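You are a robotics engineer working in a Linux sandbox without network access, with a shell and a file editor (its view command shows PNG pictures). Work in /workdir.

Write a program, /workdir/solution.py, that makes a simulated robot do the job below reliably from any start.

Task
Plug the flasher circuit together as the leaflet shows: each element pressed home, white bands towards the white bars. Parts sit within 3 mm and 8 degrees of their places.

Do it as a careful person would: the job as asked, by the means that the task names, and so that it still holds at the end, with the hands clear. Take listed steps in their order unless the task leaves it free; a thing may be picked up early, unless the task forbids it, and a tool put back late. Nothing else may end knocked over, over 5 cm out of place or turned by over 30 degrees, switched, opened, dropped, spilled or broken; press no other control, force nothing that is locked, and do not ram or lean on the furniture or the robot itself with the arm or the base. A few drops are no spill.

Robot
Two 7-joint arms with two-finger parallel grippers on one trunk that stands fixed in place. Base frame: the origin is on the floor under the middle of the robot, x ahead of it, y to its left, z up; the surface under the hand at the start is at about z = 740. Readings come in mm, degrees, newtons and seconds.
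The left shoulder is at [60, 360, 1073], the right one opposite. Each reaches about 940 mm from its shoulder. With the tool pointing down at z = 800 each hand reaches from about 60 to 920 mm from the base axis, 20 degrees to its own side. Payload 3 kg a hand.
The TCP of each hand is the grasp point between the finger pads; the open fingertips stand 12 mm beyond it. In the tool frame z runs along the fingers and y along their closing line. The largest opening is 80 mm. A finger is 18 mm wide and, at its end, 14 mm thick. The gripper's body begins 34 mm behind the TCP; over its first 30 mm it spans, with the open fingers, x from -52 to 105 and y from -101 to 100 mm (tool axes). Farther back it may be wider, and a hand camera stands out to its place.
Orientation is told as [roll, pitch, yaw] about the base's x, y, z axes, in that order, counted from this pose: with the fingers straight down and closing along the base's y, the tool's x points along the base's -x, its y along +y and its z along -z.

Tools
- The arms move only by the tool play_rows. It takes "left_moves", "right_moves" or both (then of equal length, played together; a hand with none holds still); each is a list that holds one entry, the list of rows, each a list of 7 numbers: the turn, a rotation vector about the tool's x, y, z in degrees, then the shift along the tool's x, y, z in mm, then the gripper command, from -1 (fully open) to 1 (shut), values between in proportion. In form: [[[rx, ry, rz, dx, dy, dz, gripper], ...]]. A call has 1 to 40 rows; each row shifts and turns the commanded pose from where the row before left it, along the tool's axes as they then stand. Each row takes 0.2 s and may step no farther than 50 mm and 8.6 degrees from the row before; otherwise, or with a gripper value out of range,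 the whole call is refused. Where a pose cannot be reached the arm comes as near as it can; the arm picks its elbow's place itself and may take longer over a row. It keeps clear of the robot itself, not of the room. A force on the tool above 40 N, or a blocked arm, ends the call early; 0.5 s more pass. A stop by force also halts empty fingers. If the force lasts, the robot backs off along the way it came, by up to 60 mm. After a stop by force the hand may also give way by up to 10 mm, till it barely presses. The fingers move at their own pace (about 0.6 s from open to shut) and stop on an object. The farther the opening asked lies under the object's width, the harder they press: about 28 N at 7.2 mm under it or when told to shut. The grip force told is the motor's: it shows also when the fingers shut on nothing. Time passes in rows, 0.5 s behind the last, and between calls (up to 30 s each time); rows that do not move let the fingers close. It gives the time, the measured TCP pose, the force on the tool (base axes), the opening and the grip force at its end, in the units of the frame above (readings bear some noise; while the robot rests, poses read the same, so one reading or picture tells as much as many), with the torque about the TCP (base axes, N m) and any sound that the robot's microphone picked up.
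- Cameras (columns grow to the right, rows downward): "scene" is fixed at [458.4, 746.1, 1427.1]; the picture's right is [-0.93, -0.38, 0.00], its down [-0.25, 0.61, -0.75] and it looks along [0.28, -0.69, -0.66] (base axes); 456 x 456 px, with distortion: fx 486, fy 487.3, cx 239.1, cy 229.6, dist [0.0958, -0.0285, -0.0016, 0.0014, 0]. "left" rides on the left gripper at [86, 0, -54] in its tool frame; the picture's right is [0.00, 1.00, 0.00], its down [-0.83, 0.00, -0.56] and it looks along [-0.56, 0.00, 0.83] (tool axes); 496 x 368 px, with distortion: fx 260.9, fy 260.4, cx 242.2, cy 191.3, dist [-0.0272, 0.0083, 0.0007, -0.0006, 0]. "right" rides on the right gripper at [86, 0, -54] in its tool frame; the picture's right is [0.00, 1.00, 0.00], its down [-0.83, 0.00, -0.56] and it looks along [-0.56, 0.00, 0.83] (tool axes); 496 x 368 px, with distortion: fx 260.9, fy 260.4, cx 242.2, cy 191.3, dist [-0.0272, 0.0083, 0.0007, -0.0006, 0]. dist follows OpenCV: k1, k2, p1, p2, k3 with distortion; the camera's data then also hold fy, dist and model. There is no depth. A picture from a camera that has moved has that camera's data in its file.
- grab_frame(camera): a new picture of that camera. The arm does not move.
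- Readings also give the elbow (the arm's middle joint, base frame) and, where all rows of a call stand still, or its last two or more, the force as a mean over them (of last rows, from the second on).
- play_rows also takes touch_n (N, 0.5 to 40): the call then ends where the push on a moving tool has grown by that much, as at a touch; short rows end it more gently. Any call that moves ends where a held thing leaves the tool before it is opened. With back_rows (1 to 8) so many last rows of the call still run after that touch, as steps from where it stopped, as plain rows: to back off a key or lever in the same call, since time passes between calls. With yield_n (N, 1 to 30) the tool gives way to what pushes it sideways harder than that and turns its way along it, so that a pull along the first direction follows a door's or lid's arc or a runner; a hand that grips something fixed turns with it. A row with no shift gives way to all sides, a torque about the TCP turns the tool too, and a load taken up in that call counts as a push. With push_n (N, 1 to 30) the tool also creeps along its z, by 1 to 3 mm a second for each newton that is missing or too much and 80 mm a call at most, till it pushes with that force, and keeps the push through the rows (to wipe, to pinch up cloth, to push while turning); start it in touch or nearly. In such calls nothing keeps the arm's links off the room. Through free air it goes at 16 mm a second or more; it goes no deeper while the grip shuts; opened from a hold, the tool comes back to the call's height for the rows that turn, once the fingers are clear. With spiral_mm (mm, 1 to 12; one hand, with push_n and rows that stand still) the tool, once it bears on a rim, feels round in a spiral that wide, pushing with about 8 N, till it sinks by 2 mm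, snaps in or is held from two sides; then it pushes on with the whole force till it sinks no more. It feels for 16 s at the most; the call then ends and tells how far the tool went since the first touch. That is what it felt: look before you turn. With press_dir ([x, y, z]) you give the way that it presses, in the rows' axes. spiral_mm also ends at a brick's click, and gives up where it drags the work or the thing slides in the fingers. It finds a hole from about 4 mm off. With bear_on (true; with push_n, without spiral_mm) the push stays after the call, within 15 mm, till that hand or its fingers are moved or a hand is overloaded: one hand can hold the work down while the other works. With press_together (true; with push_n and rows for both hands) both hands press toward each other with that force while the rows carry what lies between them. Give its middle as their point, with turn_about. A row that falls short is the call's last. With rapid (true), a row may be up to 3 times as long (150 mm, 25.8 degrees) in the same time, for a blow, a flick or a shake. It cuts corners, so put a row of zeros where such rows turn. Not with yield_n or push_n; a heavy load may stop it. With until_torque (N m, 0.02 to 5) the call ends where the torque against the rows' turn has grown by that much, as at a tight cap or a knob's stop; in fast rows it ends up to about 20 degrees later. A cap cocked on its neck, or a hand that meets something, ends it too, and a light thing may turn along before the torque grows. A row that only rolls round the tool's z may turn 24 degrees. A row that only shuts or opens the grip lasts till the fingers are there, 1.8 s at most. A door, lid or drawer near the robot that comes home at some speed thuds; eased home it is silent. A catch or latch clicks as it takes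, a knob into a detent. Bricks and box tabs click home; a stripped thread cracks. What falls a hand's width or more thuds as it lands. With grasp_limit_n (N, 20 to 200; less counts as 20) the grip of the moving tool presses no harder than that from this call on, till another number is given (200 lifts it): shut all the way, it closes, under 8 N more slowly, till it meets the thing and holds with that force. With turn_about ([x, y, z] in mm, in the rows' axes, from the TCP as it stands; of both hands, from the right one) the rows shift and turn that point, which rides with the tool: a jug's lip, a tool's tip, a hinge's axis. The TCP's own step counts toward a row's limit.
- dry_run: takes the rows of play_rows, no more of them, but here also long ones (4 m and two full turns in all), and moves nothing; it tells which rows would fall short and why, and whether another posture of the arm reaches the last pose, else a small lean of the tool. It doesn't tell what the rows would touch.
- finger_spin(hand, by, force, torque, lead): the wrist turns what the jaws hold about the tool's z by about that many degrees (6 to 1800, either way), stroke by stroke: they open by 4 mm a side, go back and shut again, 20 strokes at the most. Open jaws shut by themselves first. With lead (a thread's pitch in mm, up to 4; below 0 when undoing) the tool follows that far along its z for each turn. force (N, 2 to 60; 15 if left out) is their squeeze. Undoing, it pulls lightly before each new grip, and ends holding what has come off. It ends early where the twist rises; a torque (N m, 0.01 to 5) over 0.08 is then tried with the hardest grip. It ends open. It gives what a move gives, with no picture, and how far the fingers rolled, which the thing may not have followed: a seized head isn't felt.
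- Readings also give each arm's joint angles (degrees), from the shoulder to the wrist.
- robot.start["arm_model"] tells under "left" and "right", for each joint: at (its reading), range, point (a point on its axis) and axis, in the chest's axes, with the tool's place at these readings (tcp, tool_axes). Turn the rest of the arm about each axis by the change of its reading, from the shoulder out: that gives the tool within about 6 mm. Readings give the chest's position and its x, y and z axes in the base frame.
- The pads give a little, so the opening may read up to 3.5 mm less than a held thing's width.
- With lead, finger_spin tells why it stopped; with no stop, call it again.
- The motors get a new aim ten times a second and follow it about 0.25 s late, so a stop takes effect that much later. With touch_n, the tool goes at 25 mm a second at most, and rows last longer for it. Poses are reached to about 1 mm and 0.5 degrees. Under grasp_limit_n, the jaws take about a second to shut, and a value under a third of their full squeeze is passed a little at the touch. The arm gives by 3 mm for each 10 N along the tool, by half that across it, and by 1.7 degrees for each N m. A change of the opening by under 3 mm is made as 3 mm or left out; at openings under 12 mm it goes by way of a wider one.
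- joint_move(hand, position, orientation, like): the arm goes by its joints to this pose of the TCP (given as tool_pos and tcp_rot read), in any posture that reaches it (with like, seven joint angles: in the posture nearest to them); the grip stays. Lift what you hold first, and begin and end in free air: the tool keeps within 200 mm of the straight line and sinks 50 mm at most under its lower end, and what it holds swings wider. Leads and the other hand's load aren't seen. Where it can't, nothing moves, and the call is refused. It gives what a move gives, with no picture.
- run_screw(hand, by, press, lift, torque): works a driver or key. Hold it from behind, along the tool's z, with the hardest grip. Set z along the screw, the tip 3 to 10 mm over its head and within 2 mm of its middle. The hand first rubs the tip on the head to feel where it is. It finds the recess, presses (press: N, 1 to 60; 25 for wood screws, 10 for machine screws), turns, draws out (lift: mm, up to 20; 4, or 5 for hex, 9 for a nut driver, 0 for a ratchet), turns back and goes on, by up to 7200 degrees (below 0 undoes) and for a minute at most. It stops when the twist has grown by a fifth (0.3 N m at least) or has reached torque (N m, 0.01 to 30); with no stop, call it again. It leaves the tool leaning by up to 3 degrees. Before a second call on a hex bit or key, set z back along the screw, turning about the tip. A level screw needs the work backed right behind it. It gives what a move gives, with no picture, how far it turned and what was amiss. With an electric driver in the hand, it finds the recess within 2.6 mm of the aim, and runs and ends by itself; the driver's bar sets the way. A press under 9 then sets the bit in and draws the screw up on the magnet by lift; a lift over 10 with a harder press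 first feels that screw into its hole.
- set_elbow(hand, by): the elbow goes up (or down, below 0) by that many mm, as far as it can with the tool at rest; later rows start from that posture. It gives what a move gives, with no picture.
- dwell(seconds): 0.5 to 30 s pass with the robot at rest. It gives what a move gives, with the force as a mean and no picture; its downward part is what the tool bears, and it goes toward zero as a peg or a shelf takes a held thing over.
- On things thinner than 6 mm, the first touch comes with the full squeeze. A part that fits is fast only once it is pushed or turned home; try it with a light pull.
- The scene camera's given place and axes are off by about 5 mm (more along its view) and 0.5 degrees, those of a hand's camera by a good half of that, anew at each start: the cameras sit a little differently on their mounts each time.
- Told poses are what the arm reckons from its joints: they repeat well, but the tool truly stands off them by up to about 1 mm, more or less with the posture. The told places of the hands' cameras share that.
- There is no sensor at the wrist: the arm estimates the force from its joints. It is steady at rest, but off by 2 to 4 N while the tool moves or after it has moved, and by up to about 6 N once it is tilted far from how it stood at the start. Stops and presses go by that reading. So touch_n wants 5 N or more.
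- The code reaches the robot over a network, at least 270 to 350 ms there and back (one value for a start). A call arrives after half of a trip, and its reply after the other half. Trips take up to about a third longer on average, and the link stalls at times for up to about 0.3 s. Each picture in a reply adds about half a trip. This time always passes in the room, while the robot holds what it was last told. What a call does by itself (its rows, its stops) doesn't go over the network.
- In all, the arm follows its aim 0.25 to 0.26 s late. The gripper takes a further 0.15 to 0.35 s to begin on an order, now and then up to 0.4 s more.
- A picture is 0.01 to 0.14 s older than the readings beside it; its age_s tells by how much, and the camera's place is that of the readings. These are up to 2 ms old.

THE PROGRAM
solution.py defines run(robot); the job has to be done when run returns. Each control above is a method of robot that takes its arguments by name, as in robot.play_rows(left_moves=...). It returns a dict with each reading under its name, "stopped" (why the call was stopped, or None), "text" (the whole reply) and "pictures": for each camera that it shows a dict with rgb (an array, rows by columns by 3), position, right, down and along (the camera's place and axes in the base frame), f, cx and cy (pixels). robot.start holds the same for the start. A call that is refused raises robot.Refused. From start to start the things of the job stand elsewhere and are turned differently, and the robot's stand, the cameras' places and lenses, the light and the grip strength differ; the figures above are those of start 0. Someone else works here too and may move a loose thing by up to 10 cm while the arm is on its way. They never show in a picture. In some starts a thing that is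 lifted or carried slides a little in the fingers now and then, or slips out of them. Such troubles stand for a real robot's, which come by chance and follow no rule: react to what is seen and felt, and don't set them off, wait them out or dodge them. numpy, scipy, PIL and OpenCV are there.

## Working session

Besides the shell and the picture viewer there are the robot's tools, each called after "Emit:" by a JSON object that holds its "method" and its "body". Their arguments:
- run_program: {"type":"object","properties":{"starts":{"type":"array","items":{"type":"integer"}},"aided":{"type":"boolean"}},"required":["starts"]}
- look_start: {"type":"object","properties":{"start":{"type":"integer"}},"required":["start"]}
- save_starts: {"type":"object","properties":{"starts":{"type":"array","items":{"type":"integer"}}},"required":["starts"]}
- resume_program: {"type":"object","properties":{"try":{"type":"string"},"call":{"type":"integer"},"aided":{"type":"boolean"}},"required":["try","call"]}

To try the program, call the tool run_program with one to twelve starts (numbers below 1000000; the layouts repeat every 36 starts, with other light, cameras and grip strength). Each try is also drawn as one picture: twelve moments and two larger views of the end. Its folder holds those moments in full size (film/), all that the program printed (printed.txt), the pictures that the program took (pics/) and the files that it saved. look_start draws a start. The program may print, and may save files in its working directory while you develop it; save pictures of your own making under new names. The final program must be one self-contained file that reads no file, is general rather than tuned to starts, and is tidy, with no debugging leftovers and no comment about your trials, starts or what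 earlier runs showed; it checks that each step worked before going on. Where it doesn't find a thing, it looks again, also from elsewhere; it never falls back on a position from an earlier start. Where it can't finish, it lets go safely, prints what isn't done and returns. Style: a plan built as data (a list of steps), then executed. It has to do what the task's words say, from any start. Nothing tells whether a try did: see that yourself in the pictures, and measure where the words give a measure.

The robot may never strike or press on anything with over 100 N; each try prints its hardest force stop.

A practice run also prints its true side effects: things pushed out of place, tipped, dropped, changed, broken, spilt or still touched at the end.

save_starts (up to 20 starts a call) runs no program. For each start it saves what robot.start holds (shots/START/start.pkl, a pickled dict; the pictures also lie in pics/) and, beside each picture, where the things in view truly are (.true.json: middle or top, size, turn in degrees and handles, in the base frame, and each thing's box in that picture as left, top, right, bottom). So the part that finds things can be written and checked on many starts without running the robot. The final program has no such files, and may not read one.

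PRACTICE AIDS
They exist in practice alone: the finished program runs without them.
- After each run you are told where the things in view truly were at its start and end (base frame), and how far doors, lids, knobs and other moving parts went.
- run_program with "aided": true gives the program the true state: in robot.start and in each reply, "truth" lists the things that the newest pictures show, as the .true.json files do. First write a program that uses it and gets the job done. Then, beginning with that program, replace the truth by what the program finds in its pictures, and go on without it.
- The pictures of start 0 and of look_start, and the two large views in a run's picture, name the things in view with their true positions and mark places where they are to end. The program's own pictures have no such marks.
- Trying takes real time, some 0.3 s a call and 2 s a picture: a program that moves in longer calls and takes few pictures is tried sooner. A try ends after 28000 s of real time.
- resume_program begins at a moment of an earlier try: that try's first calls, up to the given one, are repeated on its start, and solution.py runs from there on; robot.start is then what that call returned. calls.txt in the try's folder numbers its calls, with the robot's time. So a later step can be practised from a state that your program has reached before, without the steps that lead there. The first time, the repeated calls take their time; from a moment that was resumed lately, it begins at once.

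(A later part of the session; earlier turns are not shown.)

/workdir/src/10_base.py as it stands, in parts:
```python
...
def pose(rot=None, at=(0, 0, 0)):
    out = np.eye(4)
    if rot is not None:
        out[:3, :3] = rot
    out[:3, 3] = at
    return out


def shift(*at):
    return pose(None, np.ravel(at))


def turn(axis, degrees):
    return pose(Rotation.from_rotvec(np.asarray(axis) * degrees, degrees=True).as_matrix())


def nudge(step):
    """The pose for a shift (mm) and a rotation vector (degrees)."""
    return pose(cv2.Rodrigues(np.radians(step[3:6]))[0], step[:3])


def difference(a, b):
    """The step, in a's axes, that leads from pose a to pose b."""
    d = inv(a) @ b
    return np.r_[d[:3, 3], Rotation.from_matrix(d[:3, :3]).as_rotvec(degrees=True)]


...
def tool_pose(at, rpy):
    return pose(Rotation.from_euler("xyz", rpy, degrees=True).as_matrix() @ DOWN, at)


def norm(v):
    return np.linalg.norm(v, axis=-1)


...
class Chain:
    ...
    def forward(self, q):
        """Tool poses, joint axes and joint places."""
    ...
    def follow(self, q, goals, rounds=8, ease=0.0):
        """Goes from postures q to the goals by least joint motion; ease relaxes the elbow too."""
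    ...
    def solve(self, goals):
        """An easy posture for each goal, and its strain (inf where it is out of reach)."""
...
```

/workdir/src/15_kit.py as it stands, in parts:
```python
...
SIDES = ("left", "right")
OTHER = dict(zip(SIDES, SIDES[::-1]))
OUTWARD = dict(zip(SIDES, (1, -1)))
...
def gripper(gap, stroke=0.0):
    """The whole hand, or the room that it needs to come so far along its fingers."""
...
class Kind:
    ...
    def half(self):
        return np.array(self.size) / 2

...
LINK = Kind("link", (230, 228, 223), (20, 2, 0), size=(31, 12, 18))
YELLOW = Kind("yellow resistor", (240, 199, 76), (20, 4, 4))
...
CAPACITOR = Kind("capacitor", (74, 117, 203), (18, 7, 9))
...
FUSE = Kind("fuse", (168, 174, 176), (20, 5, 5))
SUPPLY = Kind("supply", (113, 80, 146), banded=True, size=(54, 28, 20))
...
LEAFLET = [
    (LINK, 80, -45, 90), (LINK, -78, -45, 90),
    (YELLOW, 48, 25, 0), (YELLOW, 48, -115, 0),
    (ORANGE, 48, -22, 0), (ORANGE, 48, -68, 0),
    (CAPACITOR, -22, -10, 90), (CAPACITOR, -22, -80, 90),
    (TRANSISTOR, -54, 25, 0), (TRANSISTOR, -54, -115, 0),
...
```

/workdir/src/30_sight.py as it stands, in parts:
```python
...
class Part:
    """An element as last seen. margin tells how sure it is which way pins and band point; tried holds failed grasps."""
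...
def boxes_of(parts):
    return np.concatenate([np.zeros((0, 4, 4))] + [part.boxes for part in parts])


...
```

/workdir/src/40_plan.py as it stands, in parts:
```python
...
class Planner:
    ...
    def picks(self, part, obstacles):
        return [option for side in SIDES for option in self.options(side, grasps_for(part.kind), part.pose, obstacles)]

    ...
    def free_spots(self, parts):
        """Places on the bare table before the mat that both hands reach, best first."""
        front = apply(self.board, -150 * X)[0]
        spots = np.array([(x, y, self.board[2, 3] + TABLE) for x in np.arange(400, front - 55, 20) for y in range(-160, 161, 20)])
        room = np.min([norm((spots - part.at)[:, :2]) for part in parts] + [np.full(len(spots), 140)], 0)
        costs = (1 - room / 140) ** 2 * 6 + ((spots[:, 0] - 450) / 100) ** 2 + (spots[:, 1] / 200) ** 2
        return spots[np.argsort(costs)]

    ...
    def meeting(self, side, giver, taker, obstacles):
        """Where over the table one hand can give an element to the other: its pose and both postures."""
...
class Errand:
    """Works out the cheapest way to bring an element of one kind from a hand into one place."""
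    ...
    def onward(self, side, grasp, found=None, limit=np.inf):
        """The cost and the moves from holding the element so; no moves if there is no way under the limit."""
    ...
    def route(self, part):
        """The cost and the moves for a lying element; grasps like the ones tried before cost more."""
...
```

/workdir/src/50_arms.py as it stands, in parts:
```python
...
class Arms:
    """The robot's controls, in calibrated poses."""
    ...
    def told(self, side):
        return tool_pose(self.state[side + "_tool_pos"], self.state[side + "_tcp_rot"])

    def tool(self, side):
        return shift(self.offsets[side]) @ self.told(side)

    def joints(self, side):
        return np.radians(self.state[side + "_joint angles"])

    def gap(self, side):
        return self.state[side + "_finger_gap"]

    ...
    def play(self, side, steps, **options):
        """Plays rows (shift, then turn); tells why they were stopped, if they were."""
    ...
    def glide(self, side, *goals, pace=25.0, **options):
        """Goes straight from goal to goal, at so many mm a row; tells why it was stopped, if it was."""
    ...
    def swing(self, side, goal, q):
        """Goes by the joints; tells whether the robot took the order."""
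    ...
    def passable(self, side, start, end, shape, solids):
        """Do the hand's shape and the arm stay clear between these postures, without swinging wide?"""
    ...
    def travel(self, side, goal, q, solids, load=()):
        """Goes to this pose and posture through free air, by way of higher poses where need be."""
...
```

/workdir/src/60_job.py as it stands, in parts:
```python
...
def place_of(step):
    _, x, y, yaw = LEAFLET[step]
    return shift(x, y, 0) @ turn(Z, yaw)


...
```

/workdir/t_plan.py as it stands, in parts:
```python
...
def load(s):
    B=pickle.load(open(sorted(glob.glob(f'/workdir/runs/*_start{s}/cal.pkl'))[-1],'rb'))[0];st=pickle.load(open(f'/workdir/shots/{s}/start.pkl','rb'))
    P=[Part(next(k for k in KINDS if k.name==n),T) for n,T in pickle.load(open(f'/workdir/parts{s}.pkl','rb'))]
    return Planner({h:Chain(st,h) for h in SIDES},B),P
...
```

```bash
cd /workdir; sed -n 178,325p src/30_sight.py; cat mont.py; ls runs/014_start0 runs/014_start0/film; grep -n "green lamp at" -A8 runs/014_start0/printed.txt | head -40 | cut -c1-200
```

```text
        dx, dy = run[..., 0], run[..., 1]
        votes = ((right - left) * (seen[..., 0] * dy - seen[..., 1] * dx)).sum(-1)
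        support = (seen[..., 2] * (dx * dx - dy * dy) + seen[..., 3] * 2 * dx * dy) / (np.hypot(dx, dy) + 0.1)
        support = (support * (abs(left - right) + 0.7 * left * right)).sum(-1)
        length, width, height = self.kind.size
        return (self.weights @ votes * self.scale ** 2 / (1.4 * length * max(width, height)),
                self.weights @ support * self.scale / (3 * (length + height)))

    def sunk(self, poses, points):
        """How deep these points of the element would lie under the table, the mat, a rail or the board."""
        place = apply(inv(self.board) @ poses, points)
        ground = FIXED[GROUND_OF[:-1] < 4]
        depth = np.diagonal(ground, 0, 1, 2)[:, :3] - abs(place[:, :, None] - ground[:, :3, 3])
        return np.maximum(depth.min(-1).max((1, 2)), 0)

    def band(self, poses):
        """Per pose and long face (+y, -y, +z, -z): how much whiter the band's place is than the body beside it."""
        half = self.kind.half
        faces = np.array([Y, -Y, Z, -Z])
        spots = (faces[:, None] + np.cross(faces, X)[:, None] * [[-0.7], [0], [0.7]]) * half
        spots = spots + (half[0] - np.array([2.6, 5.0, 8.0]))[:, None, None, None] * X
        facing = np.einsum("vnk,nfk->vnf", unit(self.origins[:, None] - poses[:, :3, 3]), faces @ poses[:, :3, :3].swapaxes(1, 2))
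        seen = sample(self.whites, self.pixels(apply(poses, spots.reshape(-1, 3)))).reshape(*facing.shape[:2], 3, 4, 3, 2)
        white, shown = seen[..., 0], seen[:, :, 1, :, :, 1]
        whiter = (np.clip((white[:, :, 0] + white[:, :, 1]) / 2 - white[:, :, 2], -0.6, 0.9) * shown).mean(-1)
        return np.tensordot(self.weights, np.clip(facing - 0.15, 0, 0.6) * whiter, 1)

    def score(self, poses):
        votes, support = self.outline(poses)
        return 0.7 * votes + support + (0.25 * self.band(poses).sum(1) if self.kind.banded else 0)

    def stands_out(self, poses, points, axis, flank):
        """Per pose: do these points of a slim piece along this axis differ from what flanks them?"""
        points = apply(poses, np.array(points, float))
        visible = np.array([[cast(origin, unit(p - origin), np.r_[self.solids, hands, [T @ self.kind.body]])[0] > norm(p - origin) - 0.2
                             for T, p in zip(poses, points)] for origin, hands in zip(self.origins, self.hands)])
        across = unit(np.cross(poses[None, :, None, :3, axis], points - self.origins[:, None, None]))
        views, steps = np.arange(len(self.origins)), np.array([-flank, -1, 0, 1, flank])[:, None, None, None, None]
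        seen = sample(self.colours, self.pixels(points + across * steps)[views, :, views])
        shade = np.log(seen[..., :3] + 10)
        left, right, middle = shade[:, :1], shade[:, 4:], shade[:, 1:4]
        contrast = norm(middle - np.clip(middle, np.minimum(left, right), np.maximum(left, right))).max(1)
        return self.weights @ (visible * seen[..., 3].min(1) * (np.minimum(contrast / 0.25, 1) - 0.4)).mean(-1)

    def details(self, poses):
        """Per pose: how well the pins, the cap and the band are seen where they should be."""
        kind, (hx, hy, hz) = self.kind, self.kind.half
        score = self.stands_out(poses, [(x, 0, -hz - z) for x in kind.pins for z in (4, 6.5, 9)], 2, 4.0)
        long, wide, high = kind.cap
        if long > 1.5 * wide:
            score += 0.6 * self.stands_out(poses, [(x, 0, hz + 0.6 * high + 0.1) for x in (-3, 0, 3)], 0, max(wide, high) / 2 + 2.5)
        elif high:
            score += 0.4 * self.stands_out(poses, [(0, 0, hz + high * z) for z in (0.5, 0.8)], 2, long / 2 + 3)
        if kind.banded:
            score += self.band(poses) @ [1, 1, 1, -0.5]
        return score - 0.1 * np.maximum(self.sunk(poses, np.array([[x, 0, -hz - z] for x in kind.pins for z in (5, PIN)])) - 2.5, 0)


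def jostle(poses, spread, rng):
    """Poses shifted and turned at random, by so many mm and degrees."""
    out = poses.copy()
    size = rng.uniform(0.3, 1.3, (len(poses), 1))
    out[:, :3, 3] += size * spread[0] * rng.normal(size=(len(poses), 3))
    turns = Rotation.from_rotvec(size * spread[1] * rng.normal(size=(len(poses), 3)) * [1.6, 1, 1], degrees=True)
    out[:, :3, :3] = out[:, :3, :3] @ turns.as_matrix()
    return out


def evolve(score, herds, spreads, brood, rng, vary=jostle):
    """Improves each herd of candidates by varying its best ones. Gives each herd's best and its score."""
    rows, flat = np.arange(len(herds))[:, None], (-1, *herds.shape[2:])
    scores = score(herds.reshape(flat)).reshape(len(herds), -1)
    for spread in spreads:
        keep = np.argsort(-scores, 1)[:, :5]
        parents = herds[rows, keep[:, rng.integers(keep.shape[1], size=brood)]]
        fresh = vary(parents.reshape(flat), spread, rng)
        herds = np.concatenate([herds[rows, keep], fresh.reshape(parents.shape)], 1)
        scores = np.c_[scores[rows, keep], score(fresh).reshape(len(herds), -1)]
    return herds[rows[:, 0], scores.argmax(1)], scores.max(1)


@dataclass(eq=False)
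class Part:
    """An element as last seen. margin tells how sure it is which way pins and band point; tried holds failed grasps."""
    kind: Kind
    pose: np.ndarray
    score: float = 0.0
    margin: float = 0.0
    tried: tuple = ()

    @property
    def at(self):
        return self.pose[:3, 3]

    @property
    def boxes(self):
        return self.pose @ self.kind.boxes


def clear_views(views, point, solids, most=5):
    """The nearest views that show this point, from directions that differ."""
    rated = []
    for view in views:
        origin, spots = view.camera[:3, 3], point + 9 * CORNERS
        free = view.inside(view.project(spots), 6) & (cast(origin, unit(spots - origin), np.r_[solids, view.hands])[0] > norm(point - origin) - 22)
        if free.mean() > 0.6:
            rated.append([free.mean() ** 2 / norm(point - origin), unit(point - origin), view])
    chosen = []
    while rated and len(chosen) < most:
        _, along, view = rated.pop(int(np.argmax([r[0] for r in rated])))
        chosen.append(view)
        for r in rated:
            r[0] *= 1 - 0.45 * np.exp(-(norm(r[1] - along) / 0.3) ** 2)
    return chosen


def fit(views, kind, centre, board, others, known=None):
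    """The element of this kind that best explains the views near this place."""
    rng = np.random.default_rng(0)
    sight = Sight(views, kind, centre, 32 + kind.half[0], board, others)
    supports = board @ FIXED[GROUND_OF[:-1] < 5]

    def score(candidates):
        return sight.score(candidates) - 0.03 * sight.sunk(candidates, CORNERS * kind.half)

    def oriented(body, value):
        rolls = range(0, 360, 90 if kind.size[1] == kind.size[2] else 180)
        ways = np.array([body @ turn(Z, flip) @ turn(X, roll) for flip in ((0, 180) if kind.banded else (0,)) for roll in rolls])
        afloat = gaps((ways[:, None] @ kind.boxes)[:, :, None], supports).min((1, 2))
        marks = sight.details(ways) - 0.05 * np.maximum(afloat - 2, 0)
        return Part(kind, ways[marks.argmax()], value + 0.3 * marks.max(), np.ptp(np.sort(marks)[-2:]))

    herds, count = 8, 2400
    yaws = (np.arange(count) // (count // herds) % 4 + rng.random(count)) * 45 + rng.choice([0, 180], count)
    angles = np.c_[rng.choice([0, 90, 0, 90, 30, 60, 120, 150], count), rng.choice([0] * 12 + [-25, 25, 90], count), yaws]
    poses = np.tile(np.eye(4), (count, 1, 1))
    poses[:, :3, :3] = Rotation.from_euler("xyz", angles, degrees=True).as_matrix()
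    poses[:, :2, 3] = centre[:2] + rng.normal(0, 6, (count, 2))
    spots = np.c_[centre[:2] + rng.normal(0, 8, (20, 2)), np.full(20, board[2, 3] + 100)]
    floors = [p[2] - cast(p, -Z[None], supports)[0][0] for p in spots]
    poses[:, 2, 3] = rng.choice(floors, count) + abs(poses[:, 2, :3]) @ kind.half + PIN * (np.arange(count) >= count / 2) * rng.random(count) ** 0.5
    if known is not None:
        poses[:count // herds] = jostle(np.tile(known, (count // herds, 1, 1)), (1, 2), rng)
    bodies, values = evolve(score, poses.reshape(herds, -1, 4, 4), zip(np.geomspace(3.5, 0.7, 10), np.geomspace(12, 2.5, 10)), 45, rng)
    rough = max((oriented(bodies[k], values[k]) for k in np.argsort(-values)[:3]), key=lambda part: part.score)
    sight = Sight(views, kind, rough.at, 22 + kind.half[0], board, others)
    bodies, values = evolve(score, rough.pose[None, None], zip(np.geomspace(1.5, 0.15, 9), np.geomspace(5, 0.6, 9)), 120, rng)
    return oriented(bodies[0], values[0])
import sys,cv2,pickle,glob,numpy as np
def load(f):
    if f.endswith('.pkl'): return pickle.load(open(f,'rb'))['pic']['rgb'][:,:,::-1].copy()
    return cv2.imread(f)
def mont(fs,dst,cols=3,k=1.0,flip=False,box=None):
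    ims=[]
    for f in fs:
        im=load(f) if isinstance(f,str) else f
        if box: im=im[box[1]:box[3],box[0]:box[2]]
        if flip: im=im[::-1,::-1].copy()
        im=cv2.resize(im,None,fx=k,fy=k,interpolation=cv2.INTER_CUBIC)
        if isinstance(f,str): cv2.putText(im,f.split('/')[-1][:-4][-22:],(3,14),0,0.45,(0,0,255),1)
        ims.append(im)
    H=max(i.shape[0] for i in ims);W=max(i.shape[1] for i in ims)
    ims=[cv2.copyMakeBorder(i,0,H-i.shape[0],0,W-i.shape[1],0) for i in ims]
    while len(ims)%cols: ims.append(np.zeros_like(ims[0]))
    cv2.imwrite(dst,np.vstack([np.hstack(ims[r:r+cols]) for r in range(0,len(ims),cols)]))
if __name__=='__main__':
    a=sys.argv
    mont(a[5:],a[1],int(a[2]),float(a[3]),a[4]=='1')
runs/014_start0:
calls.txt
film
film.png
pics
printed.txt
solution.py

runs/014_start0/film:
00_0s.png
01_73s.png
02_258s.png
03_520s.png
04_992s.png
05_1375s.png
06_2094s.png
07_2856s.png
08_3513s.png
09_4116s.png
10_5067s.png
11_5804s.png
143:green lamp at [-25. 200.  -1.]: left (1, 0, 1) ['pick', 'pass', 'pass', 'plug'] t=1176.6 w=5555
144-  before the pick: 1.19 0.34 [ 1.2  0.2 -0.4 -0.4 -0.1  0.9]
145-  pass 4.4 t=1187.6
146-  TROUBLE the left arm was stopped on its way: stopped (left hand): the held thing left the tool; the commanded pose is now the measured one
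147-  examined the green lamp: 1.35 0.20 [  1.   0.  -0. 179.   2.  -1.]
148-  examined the diode: 0.67 0.34 [ 1. -2. -1. -1. -0.  0.]
149:green lamp at [-77. 131.  12.]: left (0, 135, 1) ['pick', 'pass', 'plug'] t=1315.6 w=6227
150-  before the pick: 1.13 -0.25 [-1.   0.1 -0.1 -0.1 -0.   0.8]
151-  TROUBLE the green lamp does not lie as expected
152-  examined the green lamp: 1.36 0.14 [-1.  0. -0. -0. -0.  0.]
153-  examined the fuse: 0.67 0.08 [ -15.   11.   -3.    1.  -52. -170.]
154-  examined the fuse: 0.71 0.22 [ -8.   3.  -0.   2.  76. 162.]
155-  examined the diode: 0.63 0.33 [ 0. -1. -1. -0. -2.  1.]
156:green lamp at [-77. 131.  11.]: left (0, 105, -1) ['pick', 'pass', 'plug'] t=1478.1 w=6962
157-  before the pick: 1.24 -0.84 [ 0.7  0.1  0.9  0.9  1.9 -0.3]
158-  pass 2.7 t=1496.6
159-  the left arm refused a move: it found no way there; nothing moved
160-  the left arm refused a move: it found no way there; nothing moved
161-  TROUBLE no clear way for the left arm
162-  laid: 0.32 -0.39 [ 4.3 -0.3 27.9  0.7 -9.6 -0.3]
163-  examined the green lamp: 1.24 0.35 [ 3. -0. 35. -0. -5. -0.]
164:green lamp at [-275.  -72.  -21.]: right (0, 120, -1) ['pick', 'pass', 'plug'] t=1606.0 w=7295
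165-  before the pick: 1.35 0.22 [ 0.1  0.4  1.9 -0.   0.1  0.5]
166-  TROUBLE the fingers did not get round the green lamp
167-  examined the green lamp: 1.36 0.56 [ 0. -1. -1.  1.  1. -2.]
168:green lamp at [-276.  -72.  -21.]: right (0, 135, 1) ['pick', 'pass', 'plug'] t=1728.8 w=7841
169-  before the pick: 1.30 0.48 [-0.   0.5 -0.8  1.6 -0.9 -0.5]
170-  pass 2.1 t=1745.2
171-  in hand: 1.26 0.55 [-1.  -0.   0.8  0.3  4.2 -0.5]
172-  plug 0.1 t=1768.3
173-  in hand: 0.68 0.07 [ 3.9 -0.  -2.1  0.5 -4.7 -0.2]
174-  plug: rings 0 [0. 0. 0.] from [-0.1 -0.1 22.7] to [ 0.9 -0.6 22.6] None 1794.2 None
175-  in hand: 0.69 0.03 [ 1.3  0.1 -0.7 -0.2 -0.4  0.1]
176-  plug: rings 0 [-0.  0. -0.] from [-1.4  1.2 20.3] to [-1.8 10.8 18.1] None 1814.2 None
--
182:green lamp at [-264.  -72.  -21.]: right (0, 240, 1) ['pick', 'pass', 'plug'] t=1950.9 w=8312
183-  before the pick: 1.33 0.22 [ 0.2 -0.4  2.3 -0.5  1.  -0.3]
184-  TROUBLE the fingers did not get round the green lamp
185-  examined the green lamp: 1.33 0.54 [ 0.  1. -2.  1. -1.  0.]
186-  examined the fuse: 0.77 0.20 [-19.  11.  -4. 155. -39.  -7.]
```

```bash
cd /workdir; python - <<'E'
import cv2,numpy as np
ims=[cv2.imread(f'runs/014_start0/pics/{n}') for n in ['523_left.png','525_left.png','531_left.png','533_left.png'] if cv2.imread(f'runs/014_start0/pics/{n}') is not None]
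import glob;print(sorted(glob.glob('runs/014_start0/pics/5[23]*png')))
fs=sorted(glob.glob('runs/014_start0/pics/5[23]*png'))[:6]
ims=[cv2.imread(f)[::-1,::-1] for f in fs]
while len(ims)<6: ims.append(ims[-1])
cv2.imwrite('v/a.png',np.vstack([np.hstack(ims[:3]),np.hstack(ims[3:6])]))
E
```

```text
['runs/014_start0/pics/528_left.png', 'runs/014_start0/pics/532_right.png', 'runs/014_start0/pics/539_right.png'][ WARN:0@0.023] global loadsave.cpp:275 findDecoder imread_('runs/014_start0/pics/523_left.png'): can't open/read file: check file path/integrity
[ WARN:0@0.023] global loadsave.cpp:275 findDecoder imread_('runs/014_start0/pics/525_left.png'): can't open/read file: check file path/integrity
[ WARN:0@0.023] global loadsave.cpp:275 findDecoder imread_('runs/014_start0/pics/531_left.png'): can't open/read file: check file path/integrity
[ WARN:0@0.023] global loadsave.cpp:275 findDecoder imread_('runs/014_start0/pics/533_left.png'): can't open/read file: check file path/integrity
```

View /workdir/v/a.png

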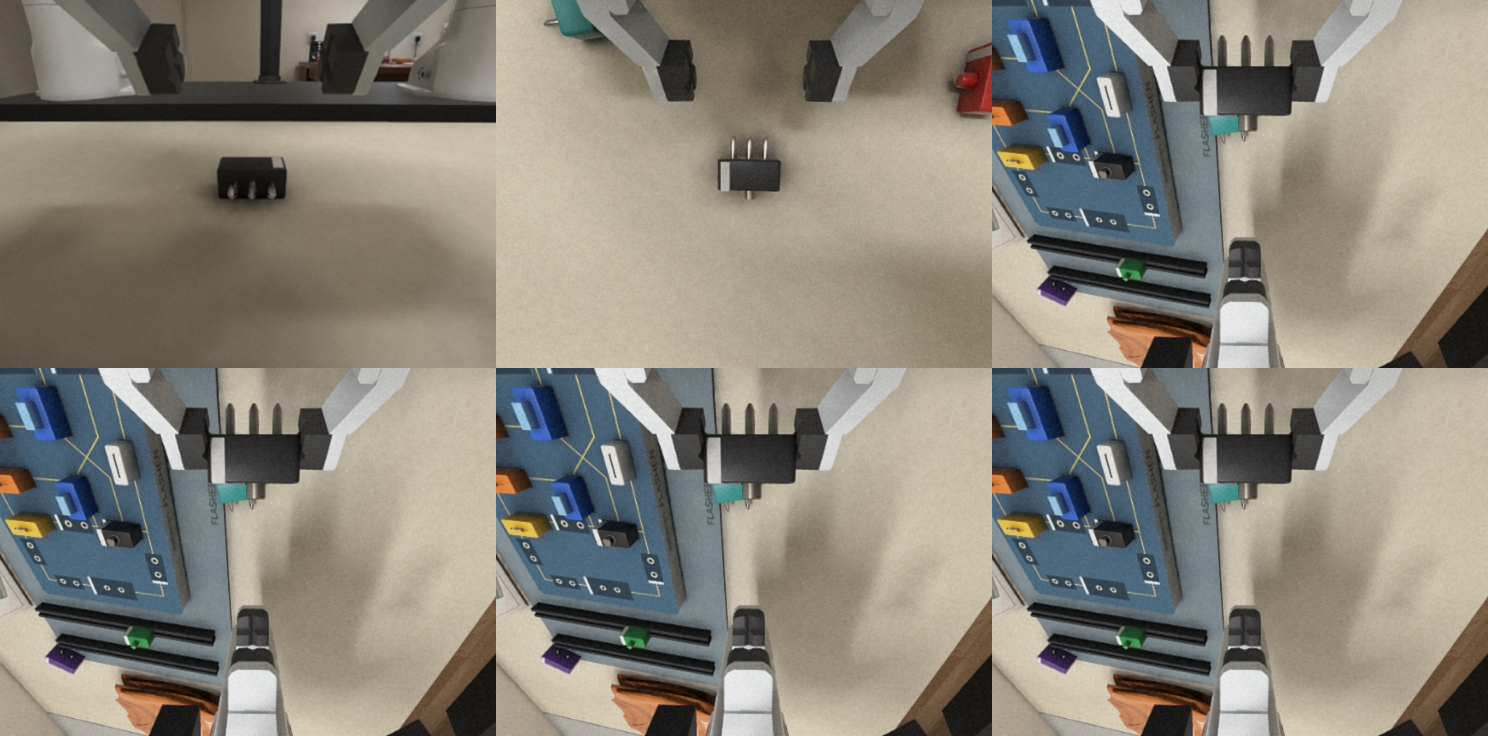

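```bash
cd /workdir; ls runs/014_start0/pics | wc -l; cat runs/014_start0/pics/528_left.json; python - <<'E'
import glob
calls=[l.split() for l in open('runs/014_start0/calls.txt') if 'grab_frame' in l]
fs=sorted(glob.glob('runs/014_start0/pics/*png'),key=lambda f:int(f.split('/')[-1].split('_')[0]))
print(len(calls),len(fs),[f.split('/')[-1] for f in fs[:8]],calls[:5])
for c,f in zip(calls,fs[len(fs)-len(calls):]):
    if 1100<float(c[1])<1330: print(c[:2],f.split('/')[-1])
E
```

```text
2096
{"position": [578.9, -39.5, 814.4], "right": [0.0034, -1.0, -0.0018], "down": [-0.4341, -0.0031, 0.9009], "along": [-0.9009, -0.0023, -0.4341], "f": 260.9, "cx": 242.2, "cy": 191.3, "fy": 260.4, "dist": [-0.0272, 0.0083, 0.0007, -0.0006, 0], "model": "radial", "age_s": 0.112}1045 1048 ['000_scene.png', '000_left.png', '000_right.png', '002_left.png', '004_right.png', '008_left.png', '011_left.png', '013_left.png'] [['2', '1.9', 's', 'grab_frame'], ['4', '4.1', 's', 'grab_frame'], ['7', '8.8', 's', 'grab_frame'], ['9', '12.5', 's', 'grab_frame'], ['11', '15.0', 's', 'grab_frame']]
['492', '1107.7'] 555_left.png
['498', '1121.6'] 561_left.png
['501', '1129.6'] 564_right.png
['507', '1143.0'] 570_right.png
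['508', '1143.6'] 571_left.png
['517', '1162.7'] 580_left.png
['523', '1177.1'] 587_left.png
['525', '1180.1'] 589_left.png
['531', '1193.4'] 595_left.png
['533', '1197.2'] 597_left.png
['535', '1200.8'] 599_left.png
['537', '1210.9'] 601_left.png
['539', '1214.3'] 603_left.png
['541', '1219.2'] 605_left.png
['544', '1225.0'] 608_left.png
['546', '1227.0'] 611_left.png
['548', '1230.3'] 613_left.png
['550', '1233.8'] 615_left.png
['552', '1236.9'] 617_left.png
['554', '1239.8'] 619_left.png
['556', '1242.2'] 621_left.png
['558', '1245.5'] 623_left.png
['560', '1249.6'] 625_left.png
['562', '1252.6'] 627_left.png
['566', '1261.7'] 631_right.png
['568', '1263.9'] 633_right.png
['570', '1267.3'] 635_right.png
['572', '1270.6'] 637_right.png
['574', '1273.7'] 639_right.png
['576', '1276.6'] 641_right.png
['578', '1279.8'] 643_right.png
['580', '1283.7'] 645_right.png
['582', '1287.6'] 647_right.png
['584', '1290.8'] 649_right.png
['586', '1306.0'] 652_right.png
['588', '1313.7'] 654_right.png
['590', '1315.9'] 656_right.png
['594', '1324.7'] 660_left.png
```

```bash
cd /workdir; P=runs/014_start0/pics; python mont.py v/a.png 3 1 1 $P/587_left.png $P/589_left.png $P/595_left.png $P/597_left.png $P/599_left.png runs/014_start0/film/05_1375s.png
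```

```text
(no output)
```

View /workdir/v/a.png

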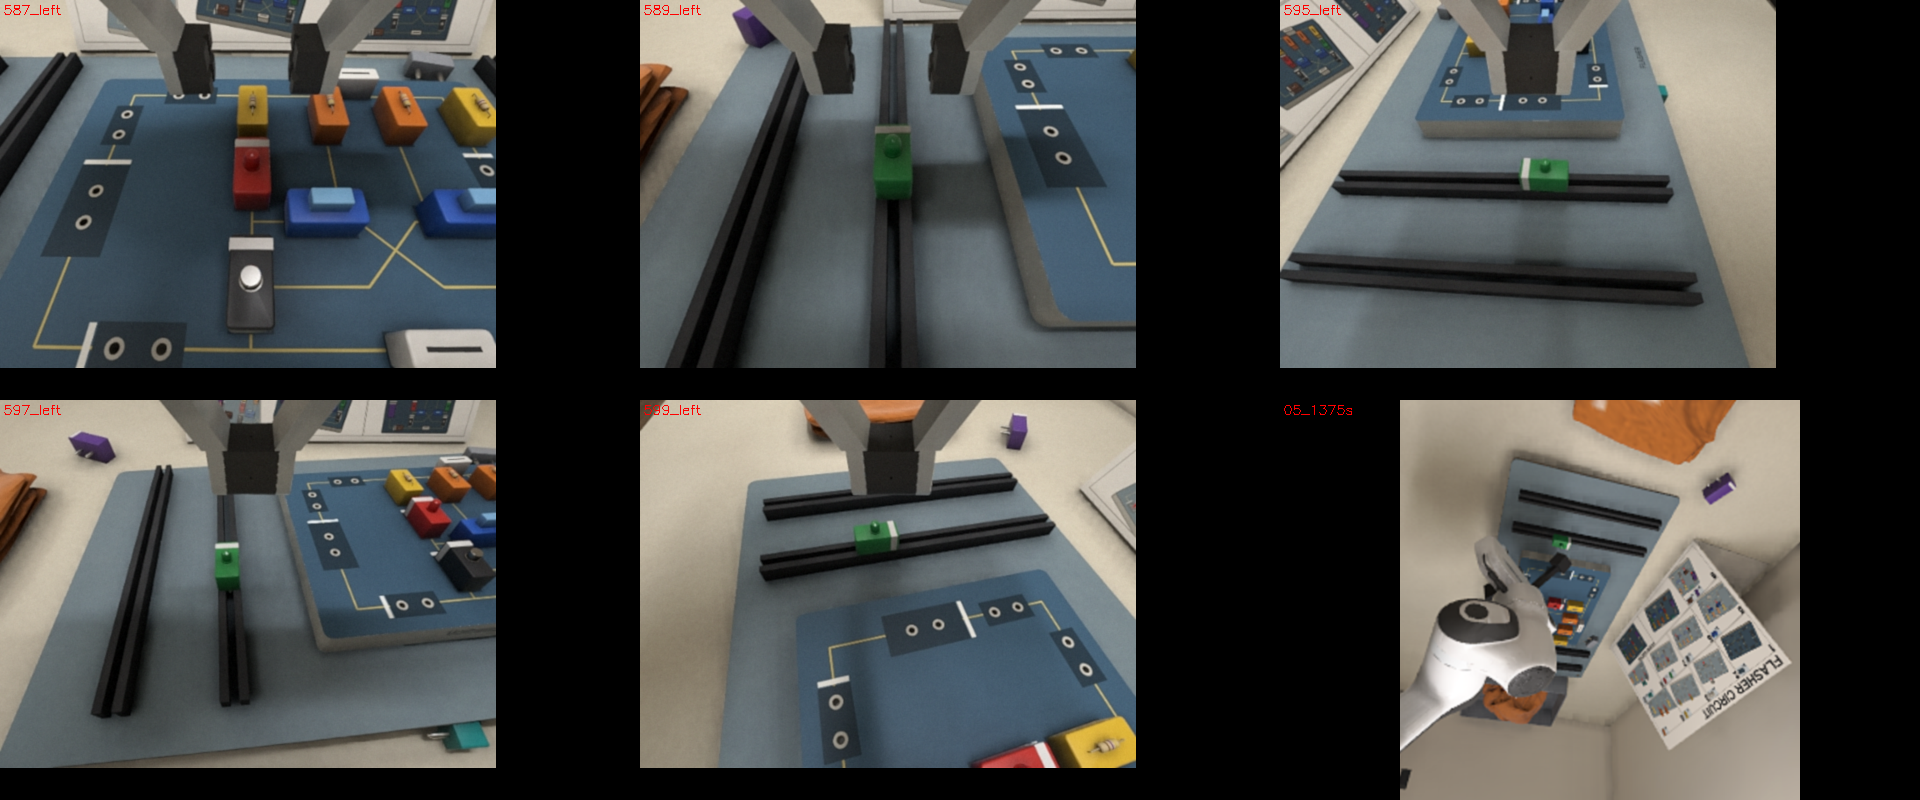

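```bash
cd /workdir; for d in runs/011_* runs/013_* runs/014_*; do echo $d $(stat -c %y $d/solution.py | cut -c12-19) $(ls -t --time-style=full-iso -l $d/pics | sed -n 2p | awk '{print substr($7,1,8)}') $(ls -tr --time-style=full-iso -l $d/pics | sed -n 2p | awk '{print substr($7,1,8)}') $(stat -c %y $d/printed.txt | cut -c12-19) $(tail -n1 $d/calls.txt); done; python - <<'E'
import collections
L=[l.split() for l in open('runs/014_start31/calls.txt') if l[0].isdigit()]
t=0;c=collections.Counter();n=collections.Counter()
for l in L:
    c[l[3]]+=float(l[1])-t;n[l[3]]+=1;t=float(l[1])
print(c,n)
t=0
for l in L:
    if 668<float(l[1])<800: print(l[3][:4],round(float(l[1])-t,1),end='; ')
    t=float(l[1])
E
nproc; free -m; ps aux --sort=-%cpu | head -5; cat /sys/fs/cgroup/cpu.max /sys/fs/cgroup/memory.max 2>/dev/null
```

```text
runs/011_start10 08:15:41 00:00:00 00:00:00 08:18:17 60 89.2 s grab_frame
runs/011_start11 08:16:27 00:00:00 00:00:00 08:18:52 60 87.5 s grab_frame
runs/011_start13 08:16:26 00:00:00 00:00:00 08:18:54 60 90.3 s grab_frame
runs/011_start14 08:15:41 00:00:00 00:00:00 08:18:21 60 89.5 s grab_frame
runs/011_start15 08:17:13 00:00:00 00:00:00 08:19:26 60 88.1 s grab_frame
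runs/011_start19 08:15:41 00:00:00 00:00:00 08:18:24 60 90.5 s grab_frame
runs/011_start25 08:17:09 00:00:00 00:00:00 08:19:23 60 88.6 s grab_frame
runs/011_start30 08:16:25 00:00:00 00:00:00 08:18:51 60 85.0 s grab_frame
runs/011_start31 08:16:23 00:00:00 00:00:00 08:18:48 60 89.2 s grab_frame
runs/011_start34 08:15:41 00:00:00 00:00:00 08:18:16 60 86.2 s grab_frame
runs/011_start4 08:17:12 00:00:00 00:00:00 08:19:22 60 84.2 s grab_frame
runs/011_start5 08:17:11 00:00:00 00:00:00 08:19:21 60 85.6 s grab_frame
runs/013_start1 09:04:47 00:00:00 00:00:00 09:15:16 93 205.9 s grab_frame
runs/013_start15 09:04:46 00:00:00 00:00:00 09:14:46 95 217.7 s grab_frame
runs/013_start31 09:04:43 00:00:00 00:00:00 09:10:05 65 143.0 s grab_frame
runs/014_start0 09:23:18 00:00:00 00:00:00 13:11:03 2697 5804.0 s joint_move
runs/014_start15 09:23:24 00:00:00 00:00:00 11:03:54 671 1342.3 s joint_move
runs/014_start31 09:23:18 00:00:00 00:00:00 11:27:03 710 1545.3 s joint_move
Counter({'play_rows': 745.7999999999993, 'joint_move': 740.9000000000012, 'grab_frame': 58.599999999999476}) Counter({'play_rows': 326, 'joint_move': 221, 'grab_frame': 163})
play 1.4; play 1.5; grab 0.3; play 3.9; join 2.5; grab 0.3; play 3.7; play 1.5; play 1.8; join 2.7; join 1.3; play 1.2; join 4.7; grab 0.3; grab 0.5; play 1.6; play 2.6; play 1.4; play 1.3; play 1.5; join 3.7; join 4.2; grab 0.3; play 1.8; play 1.1; play 5.0; play 1.5; play 1.4; grab 0.4; play 3.0; join 1.4; join 1.4; grab 0.4; play 3.7; play 1.4; play 1.9; join 1.5; join 2.5; play 2.8; play 1.2; play 1.5; grab 0.3; play 2.1; play 1.5; join 4.0; grab 0.3; play 3.6; play 2.0; play 1.8; join 1.4; join 2.2; play 1.4; join 4.7; grab 0.3; grab 0.5; play 1.8; play 2.6; play 1.4; play 1.5; play 1.4; join 3.7; join 4.3; grab 0.4; play 1.8; play 1.1; play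 4.1; play 1.3; play 1.4; grab 0.3; 2
               total        used        free      shared  buff/cache   available
Mem:            3984         355        3606          13         248        3629
Swap:              0           0           0
USER       PID %CPU %MEM    VSZ   RSS TTY      STAT START   TIME COMMAND
agent     3862  4.2  0.0   5748  3108 ?        S    13:16   0:00 bash /dev/fd/3
root       730  0.5  0.0      0     0 ?        I    07:20   1:49 [kdamond.0]
root         1  0.3  0.3  65792 13352 ?        S<Ll 07:18   1:25 /process_api --firecracker-init --addr 0.0.0.0:2024 --max-ws-buffer-size 32768 --block-local-connections --log-vsock-port 5002 --control-vsock-port 5001 --listen-vsock-port 2024 --tcp-readiness-only --auth-required
```

```bash
cd /workdir; export OMP_NUM_THREADS=1; cat > t_ref.py <<'E'
from t_plan import *
pl,P=load(31)
print(np.degrees(pl.chains['right'].low),np.degrees(pl.chains['right'].high))
def case(kind,step,side,fam,yaws=(90,270)):
    spot=pl.free_spots(P)[0]
    er=Errand(pl,kind,place_of(step),P)
    for roll in (90,-90):
      for yaw in yaws:
        T=shift(spot+kind.half[1]*Z)@turn(Z,yaw)@turn(X,roll)
        for o in pl.picks(Part(kind,T),boxes_of(P)):
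            if o.side==side and o.grasp.family==fam and o.cost<1.5:
                c,m=er.onward(side,o.grasp)
                if m[0][0]!='pass': continue
                at,gq,tq=pl.meeting(side,o.grasp,m[0][1],boxes_of(P))
                print(kind.name,side,fam,roll,yaw,'taker',m[0][1].family,'pick q',np.degrees(o.q).round(),'giver',np.degrees(gq).round(),'taker',np.degrees(tq).round(),at[:3,3].round())
case(LINK,0,'right',(0,105,-1));case(LINK,1,'right',(0,255,1));case(LINK,1,'left',(0,255,1));case(YELLOW,3,'left',(0,120,-1));case(FUSE,13,'right',(0,120,-1));case(FUSE,13,'right',(0,135,1));case(SUPPLY,14,'right',(0,120,-1));case(CAPACITOR,7,'right',(0,105,-1))
E
python t_ref.py; grep -c refused runs/014_*/printed.txt; grep -B3 -A2 refused runs/014_start15/printed.txt | cut -c1-120
```

```text
[-164.  -99. -164.    6. -164.  -33. -209.] [164.  99. 164. 174. 164. 179. 119.]
link right (0, 105, -1) -90 90 taker (1, 0, -1) pick q [  38.   36.    2.  118.   13.   39. -151.] giver [  15.   31.    6.  124.   89.   70. -134.] taker [  28.   22.    4.  124.   57.   42. -182.] [500.   0. 860.]
link right (0, 105, -1) -90 270 taker (1, 0, -1) pick q [ 58.  33. -16. 133. -22.   5.  67.] giver [  15.   31.    6.  124.   89.   70. -134.] taker [  28.   22.    4.  124.   57.   42. -182.] [500.   0. 860.]
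link right (0, 255, 1) 90 90 taker (1, 0, -1) pick q [ 58.  33. -16. 133. -22.   5.  67.] giver [  24.   23.    3.  137.  129.   60. -145.] taker [ 27.  28.   3. 112.  37.  60. -13.] [500.   0. 860.]
link right (0, 255, 1) 90 270 taker (1, 0, -1) pick q [  38.   36.    2.  118.   13.   39. -151.] giver [  24.   23.    3.  137.  129.   60. -145.] taker [ 27.  28.   3. 112.  37.  60. -13.] [500.   0. 860.]
link left (0, 255, 1) 90 90 taker (1, 0, 1) pick q [ 58.  33. -16. 133. -22.   5.  67.] giver [  24.   23.    3.  137.  129.   60. -145.] taker [ 27.  28.   3. 112.  37.  60. -13.] [500.   0. 860.]
link left (0, 255, 1) 90 270 taker (1, 0, 1) pick q [  38.   36.    2.  118.   13.   39. -151.] giver [  24.   23.    3.  137.  129.   60. -145.] taker [ 27.  28.   3. 112.  37.  60. -13.] [500.   0. 860.]
yellow resistor left (0, 120, -1) -90 90 taker (1, 0, 1) pick q [  34.   41.    3.  106.   18.   59. -157.] giver [  33.   19.    4.  130.   89.   26. -142.] taker [ 16.  28.   6. 132. 112.  70.  98.] [500.   0. 860.]
yellow resistor left (0, 120, -1) -90 270 taker (1, 0, 1) pick q [ 90.  45. -40. 137.  -4. -10.  66.] giver [  33.   19.    4.  130.   89.   26. -142.] taker [ 16.  28.   6. 132. 112.  70.  98.] [500.   0. 860.]
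fuse right (0, 120, -1) -90 90 taker (1, 0, -1) pick q [  34.   41.    3.  106.   18.   59. -157.] giver [  33.   19.    4.  130.   89.   26. -142.] taker [ 16.  28.   6. 132. 112.  70.  98.] [500.   0. 860.]
fuse right (0, 120, -1) -90 270 taker (1, 0, -1) pick q [ 90.  45. -40. 137.  -4. -10.  66.] giver [  33.   19.    4.  130.   89.   26. -142.] taker [ 16.  28.   6. 132. 112.  70.  98.] [500.   0. 860.]
fuse right (0, 135, 1) -90 90 taker (1, 0, -1) pick q [31. 50.  3. 93. 22. 78. 21.] giver [ 22.  23.   5. 136. 124.  58. -25.] taker [ 24.  23.   4. 136. 125.  59.  65.] [500.   0. 860.]
fuse right (0, 135, 1) -90 270 taker (1, 0, -1) pick q [ 108.   62.  -51.  139.    3.  -17. -102.] giver [ 22.  23.   5. 136. 124.  58. -25.] taker [ 24.  23.   4. 136. 125.  59.  65.] [500.   0. 860.]
supply right (0, 120, -1) -90 90 taker (1, 0, -1) pick q [  34.   41.    3.  107.   19.   58. -157.] giver [  33.   20.    5.  130.   90.   26. -143.] taker [ 17.  28.   6. 132. 112.  69.  98.] [500.   0. 860.]
supply right (0, 120, -1) -90 270 taker (1, 0, -1) pick q [ 89.  45. -40. 137.  -4. -10.  66.] giver [  33.   20.    5.  129.   90.   26. -143.] taker [ 17.  28.   6. 132. 112.  69.  98.] [500.   0. 860.]
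capacitor right (0, 105, -1) -90 90 taker (1, 45, 1) pick q [  38.   35.    2.  118.   13.   39. -151.] giver [  21.   33.    4.  108.   50.   72. -162.] taker [ 31.  18.   3. 133. 114.  34. -43.] [500.   0. 860.]
capacitor right (0, 105, -1) -90 270 taker (1, 45, 1) pick q [ 58.  33. -16. 133. -22.   5.  67.] giver [  21.   33.    4.  108.   50.   72. -162.] taker [ 31.  18.   3. 133. 114.  34. -43.] [500.   0. 860.]
runs/014_start0/printed.txt:13
runs/014_start15/printed.txt:5
runs/014_start31/printed.txt:8
link at [-193.  109.  -24.]: left (0, 255, 1) ['pick', 'pass', 'plug'] t=135.0 w=601
  before the pick: 0.67 0.77 [ 0.2 -0.4  0.9 -0.1 -0.1  0.1]
  pass 2.7 t=160.6
  the left arm refused a move: it found no way there; nothing moved
  the left arm refused a move: it found no way there; nothing moved
  TROUBLE no clear way for the left arm
  laid: 0.06 0.80 [-0.9 -0.2 -1.2  0.2  0.1 -0.2]
--
capacitor at [-212.  156.  -21.]: right (0, 240, 1) ['pick', 'pass', 'plug'] t=1044.4 w=4588
  before the pick: 1.19 0.24 [-1.7 -0.3 -0.7 -0.2 -8.2 -1.2]
  pass 2.1 t=1064.1
  the right arm refused a move: it found no way there; nothing moved
  the right arm refused a move: it found no way there; nothing moved
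  TROUBLE no clear way for the right arm
  laid: 1.24 0.24 [-0.9 -0.5  1.4 -0.3  0.4  0.1]
capacitor at [-209.  154.  -21.]: right (0, 225, -1) ['pick', 'pass', 'plug'] t=1076.5 w=4739
  before the pick: 1.14 0.16 [ 0.8 -0.3  0.3 -0.2  1.4  0. ]
  pass 2.1 t=1093.2
  the right arm refused a move: it found no way there; nothing moved
  in hand: 1.01 0.39 [-1.4  0.3  0.8 -0.2  2.3  0. ]
  plug 0.1 t=1118.7
```

```bash
cd /workdir; export OMP_NUM_THREADS=1; cp solution.py v/solution_014.py; cat > exp2.py <<'E'
from t_plan import *
def rows_along(arms,side,q,goal):
    ch=arms.chains[side];qs=np.linspace(arms.joints(side),q,120);T=ch.forward(qs)[0]
    g=shift(-arms.offsets[side])@goal
    e0,e1=difference(T[0],arms.aims[side]),difference(T[-1],g)
    T=[t@nudge(e0*(1-s)+e1*s) for t,s in zip(T,np.linspace(0,1,120))]
    d=np.array([difference(a,b) for a,b in zip(T,T[1:])])
    way=np.r_[0,np.cumsum(np.maximum(norm(d[:,:3])/44,norm(d[:,3:])/7.6))]
    n=int(way[-1])+1;idx=np.searchsorted(way,np.linspace(0,way[-1],n+1)-1e-9)
    steps=[difference(T[a],T[b]) for a,b in zip(idx,idx[1:])]
    return [s/k for s in steps for k in [int(max(norm(s[:3])/49,norm(s[3:])/8.5))+1] for _ in range(k)]
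def run(robot):
    s=int(os.getcwd().split('start')[-1]);pl,P=load(s);rng=np.random.default_rng(s);mode='rows' if s in (1,15,31) else 'joint'
    arms=Arms(robot);t0=time.time();sol=np.r_[pl.fixed,boxes_of(P)]
    def move(tag,side,goal,q):
        q0=arms.joints(side);t=arms.state['time_s'];shape=gripper(arms.gap(side))
        if not arms.passable(side,q0,q,shape,sol):
            print(tag,side,'not passable');arms.travel(side,goal,q,sol);return
        how='joint'
        if mode=='rows' or not arms.swing(side,goal,q):
            steps=rows_along(arms,side,q,goal);how=f'rows{len(steps)}'
            if mode!='rows':
                if arms.swing(side,goal,q): how='again';steps=[]
                else:
                    r=robot.dry_run(**{side+'_moves':[[[*map(float,x[3:]),*map(float,x[:3]),-1.] for x in steps[:40]]]});print('   dry:',r['text'][:300])
            for k in range(0,len(steps),40):
                st=arms.play(side,steps[k:k+40])
                if st or 'short' in arms.state['text'] or 'reach' in arms.state['text']: print('   ',st,arms.state['text'][:300])
        e=difference(arms.tool(side),goal)
        print(tag,side,how,f'{arms.state["time_s"]-t:.1f}s err {norm(e[:3]):.1f} {norm(e[3:]):.1f}',np.degrees(q0).round().astype(int),np.degrees(q).round().astype(int),np.degrees(arms.joints(side)-q).round().astype(int))
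        if norm(e[:3])>3: arms.aims[side]=arms.told(side)
    def park(h):
        T=tool_pose((420,440*OUTWARD[h],980),(0,0,0));move('park',h,T,arms.chains[h].solve(T)[0][0])
    for h in SIDES: park(h)
    spot=pl.free_spots(P)[0]
    for case in range(9):
      try:
        step=int(rng.integers(16));kind=LEAFLET[step][0];er=Errand(pl,kind,place_of(step),P)
        part=Part(kind,shift(spot+kind.half[1]*Z)@turn(Z,rng.choice([90,270,rng.uniform(0,360)]))@turn(X,rng.choice([90,-90])))
        c,m=er.route(part)
        if len(m)<3 or m[1][0]!='pass' or m[-1][0]!='plug': continue
        o=m[0][1];g=o.side;t=OTHER[g];T=shift(0,0,70)@o.pose@o.grasp.pose
        print(kind.name,o.grasp.family,m[1][1].family)
        move('pick',g,T,arms.chains[g].follow(o.q[None],T[None])[0][0])
        at,gq,tq=pl.meeting(g,o.grasp,m[1][1],boxes_of(P))
        move('give',g,at@o.grasp.pose,gq)
        R=at@m[1][1].pose@shift(0,0,-80);move('take',t,R,arms.chains[t].follow(tq[None],R[None])[0][0])
        arms.glide(g,arms.tool(g)@shift(0,0,-60));park(g)
        o=m[2][1];T=shift(0,0,70)@o.pose@o.grasp.pose
        if m[2][0]=='plug': move('plug',t,T,arms.chains[t].follow(o.q[None],T[None])[0][0])
        park(t)
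      except Trouble as e: print('TROUBLE',e)
      if time.time()-t0>600: break
    print(arms.state['time_s'],time.time()-t0)
    for k in range(30): print()
E
cat > solution.py <<'E'
import sys;sys.path.insert(0,'/workdir')
from exp2 import run
E
python -c "import exp2"
```

```text
(no output)
```

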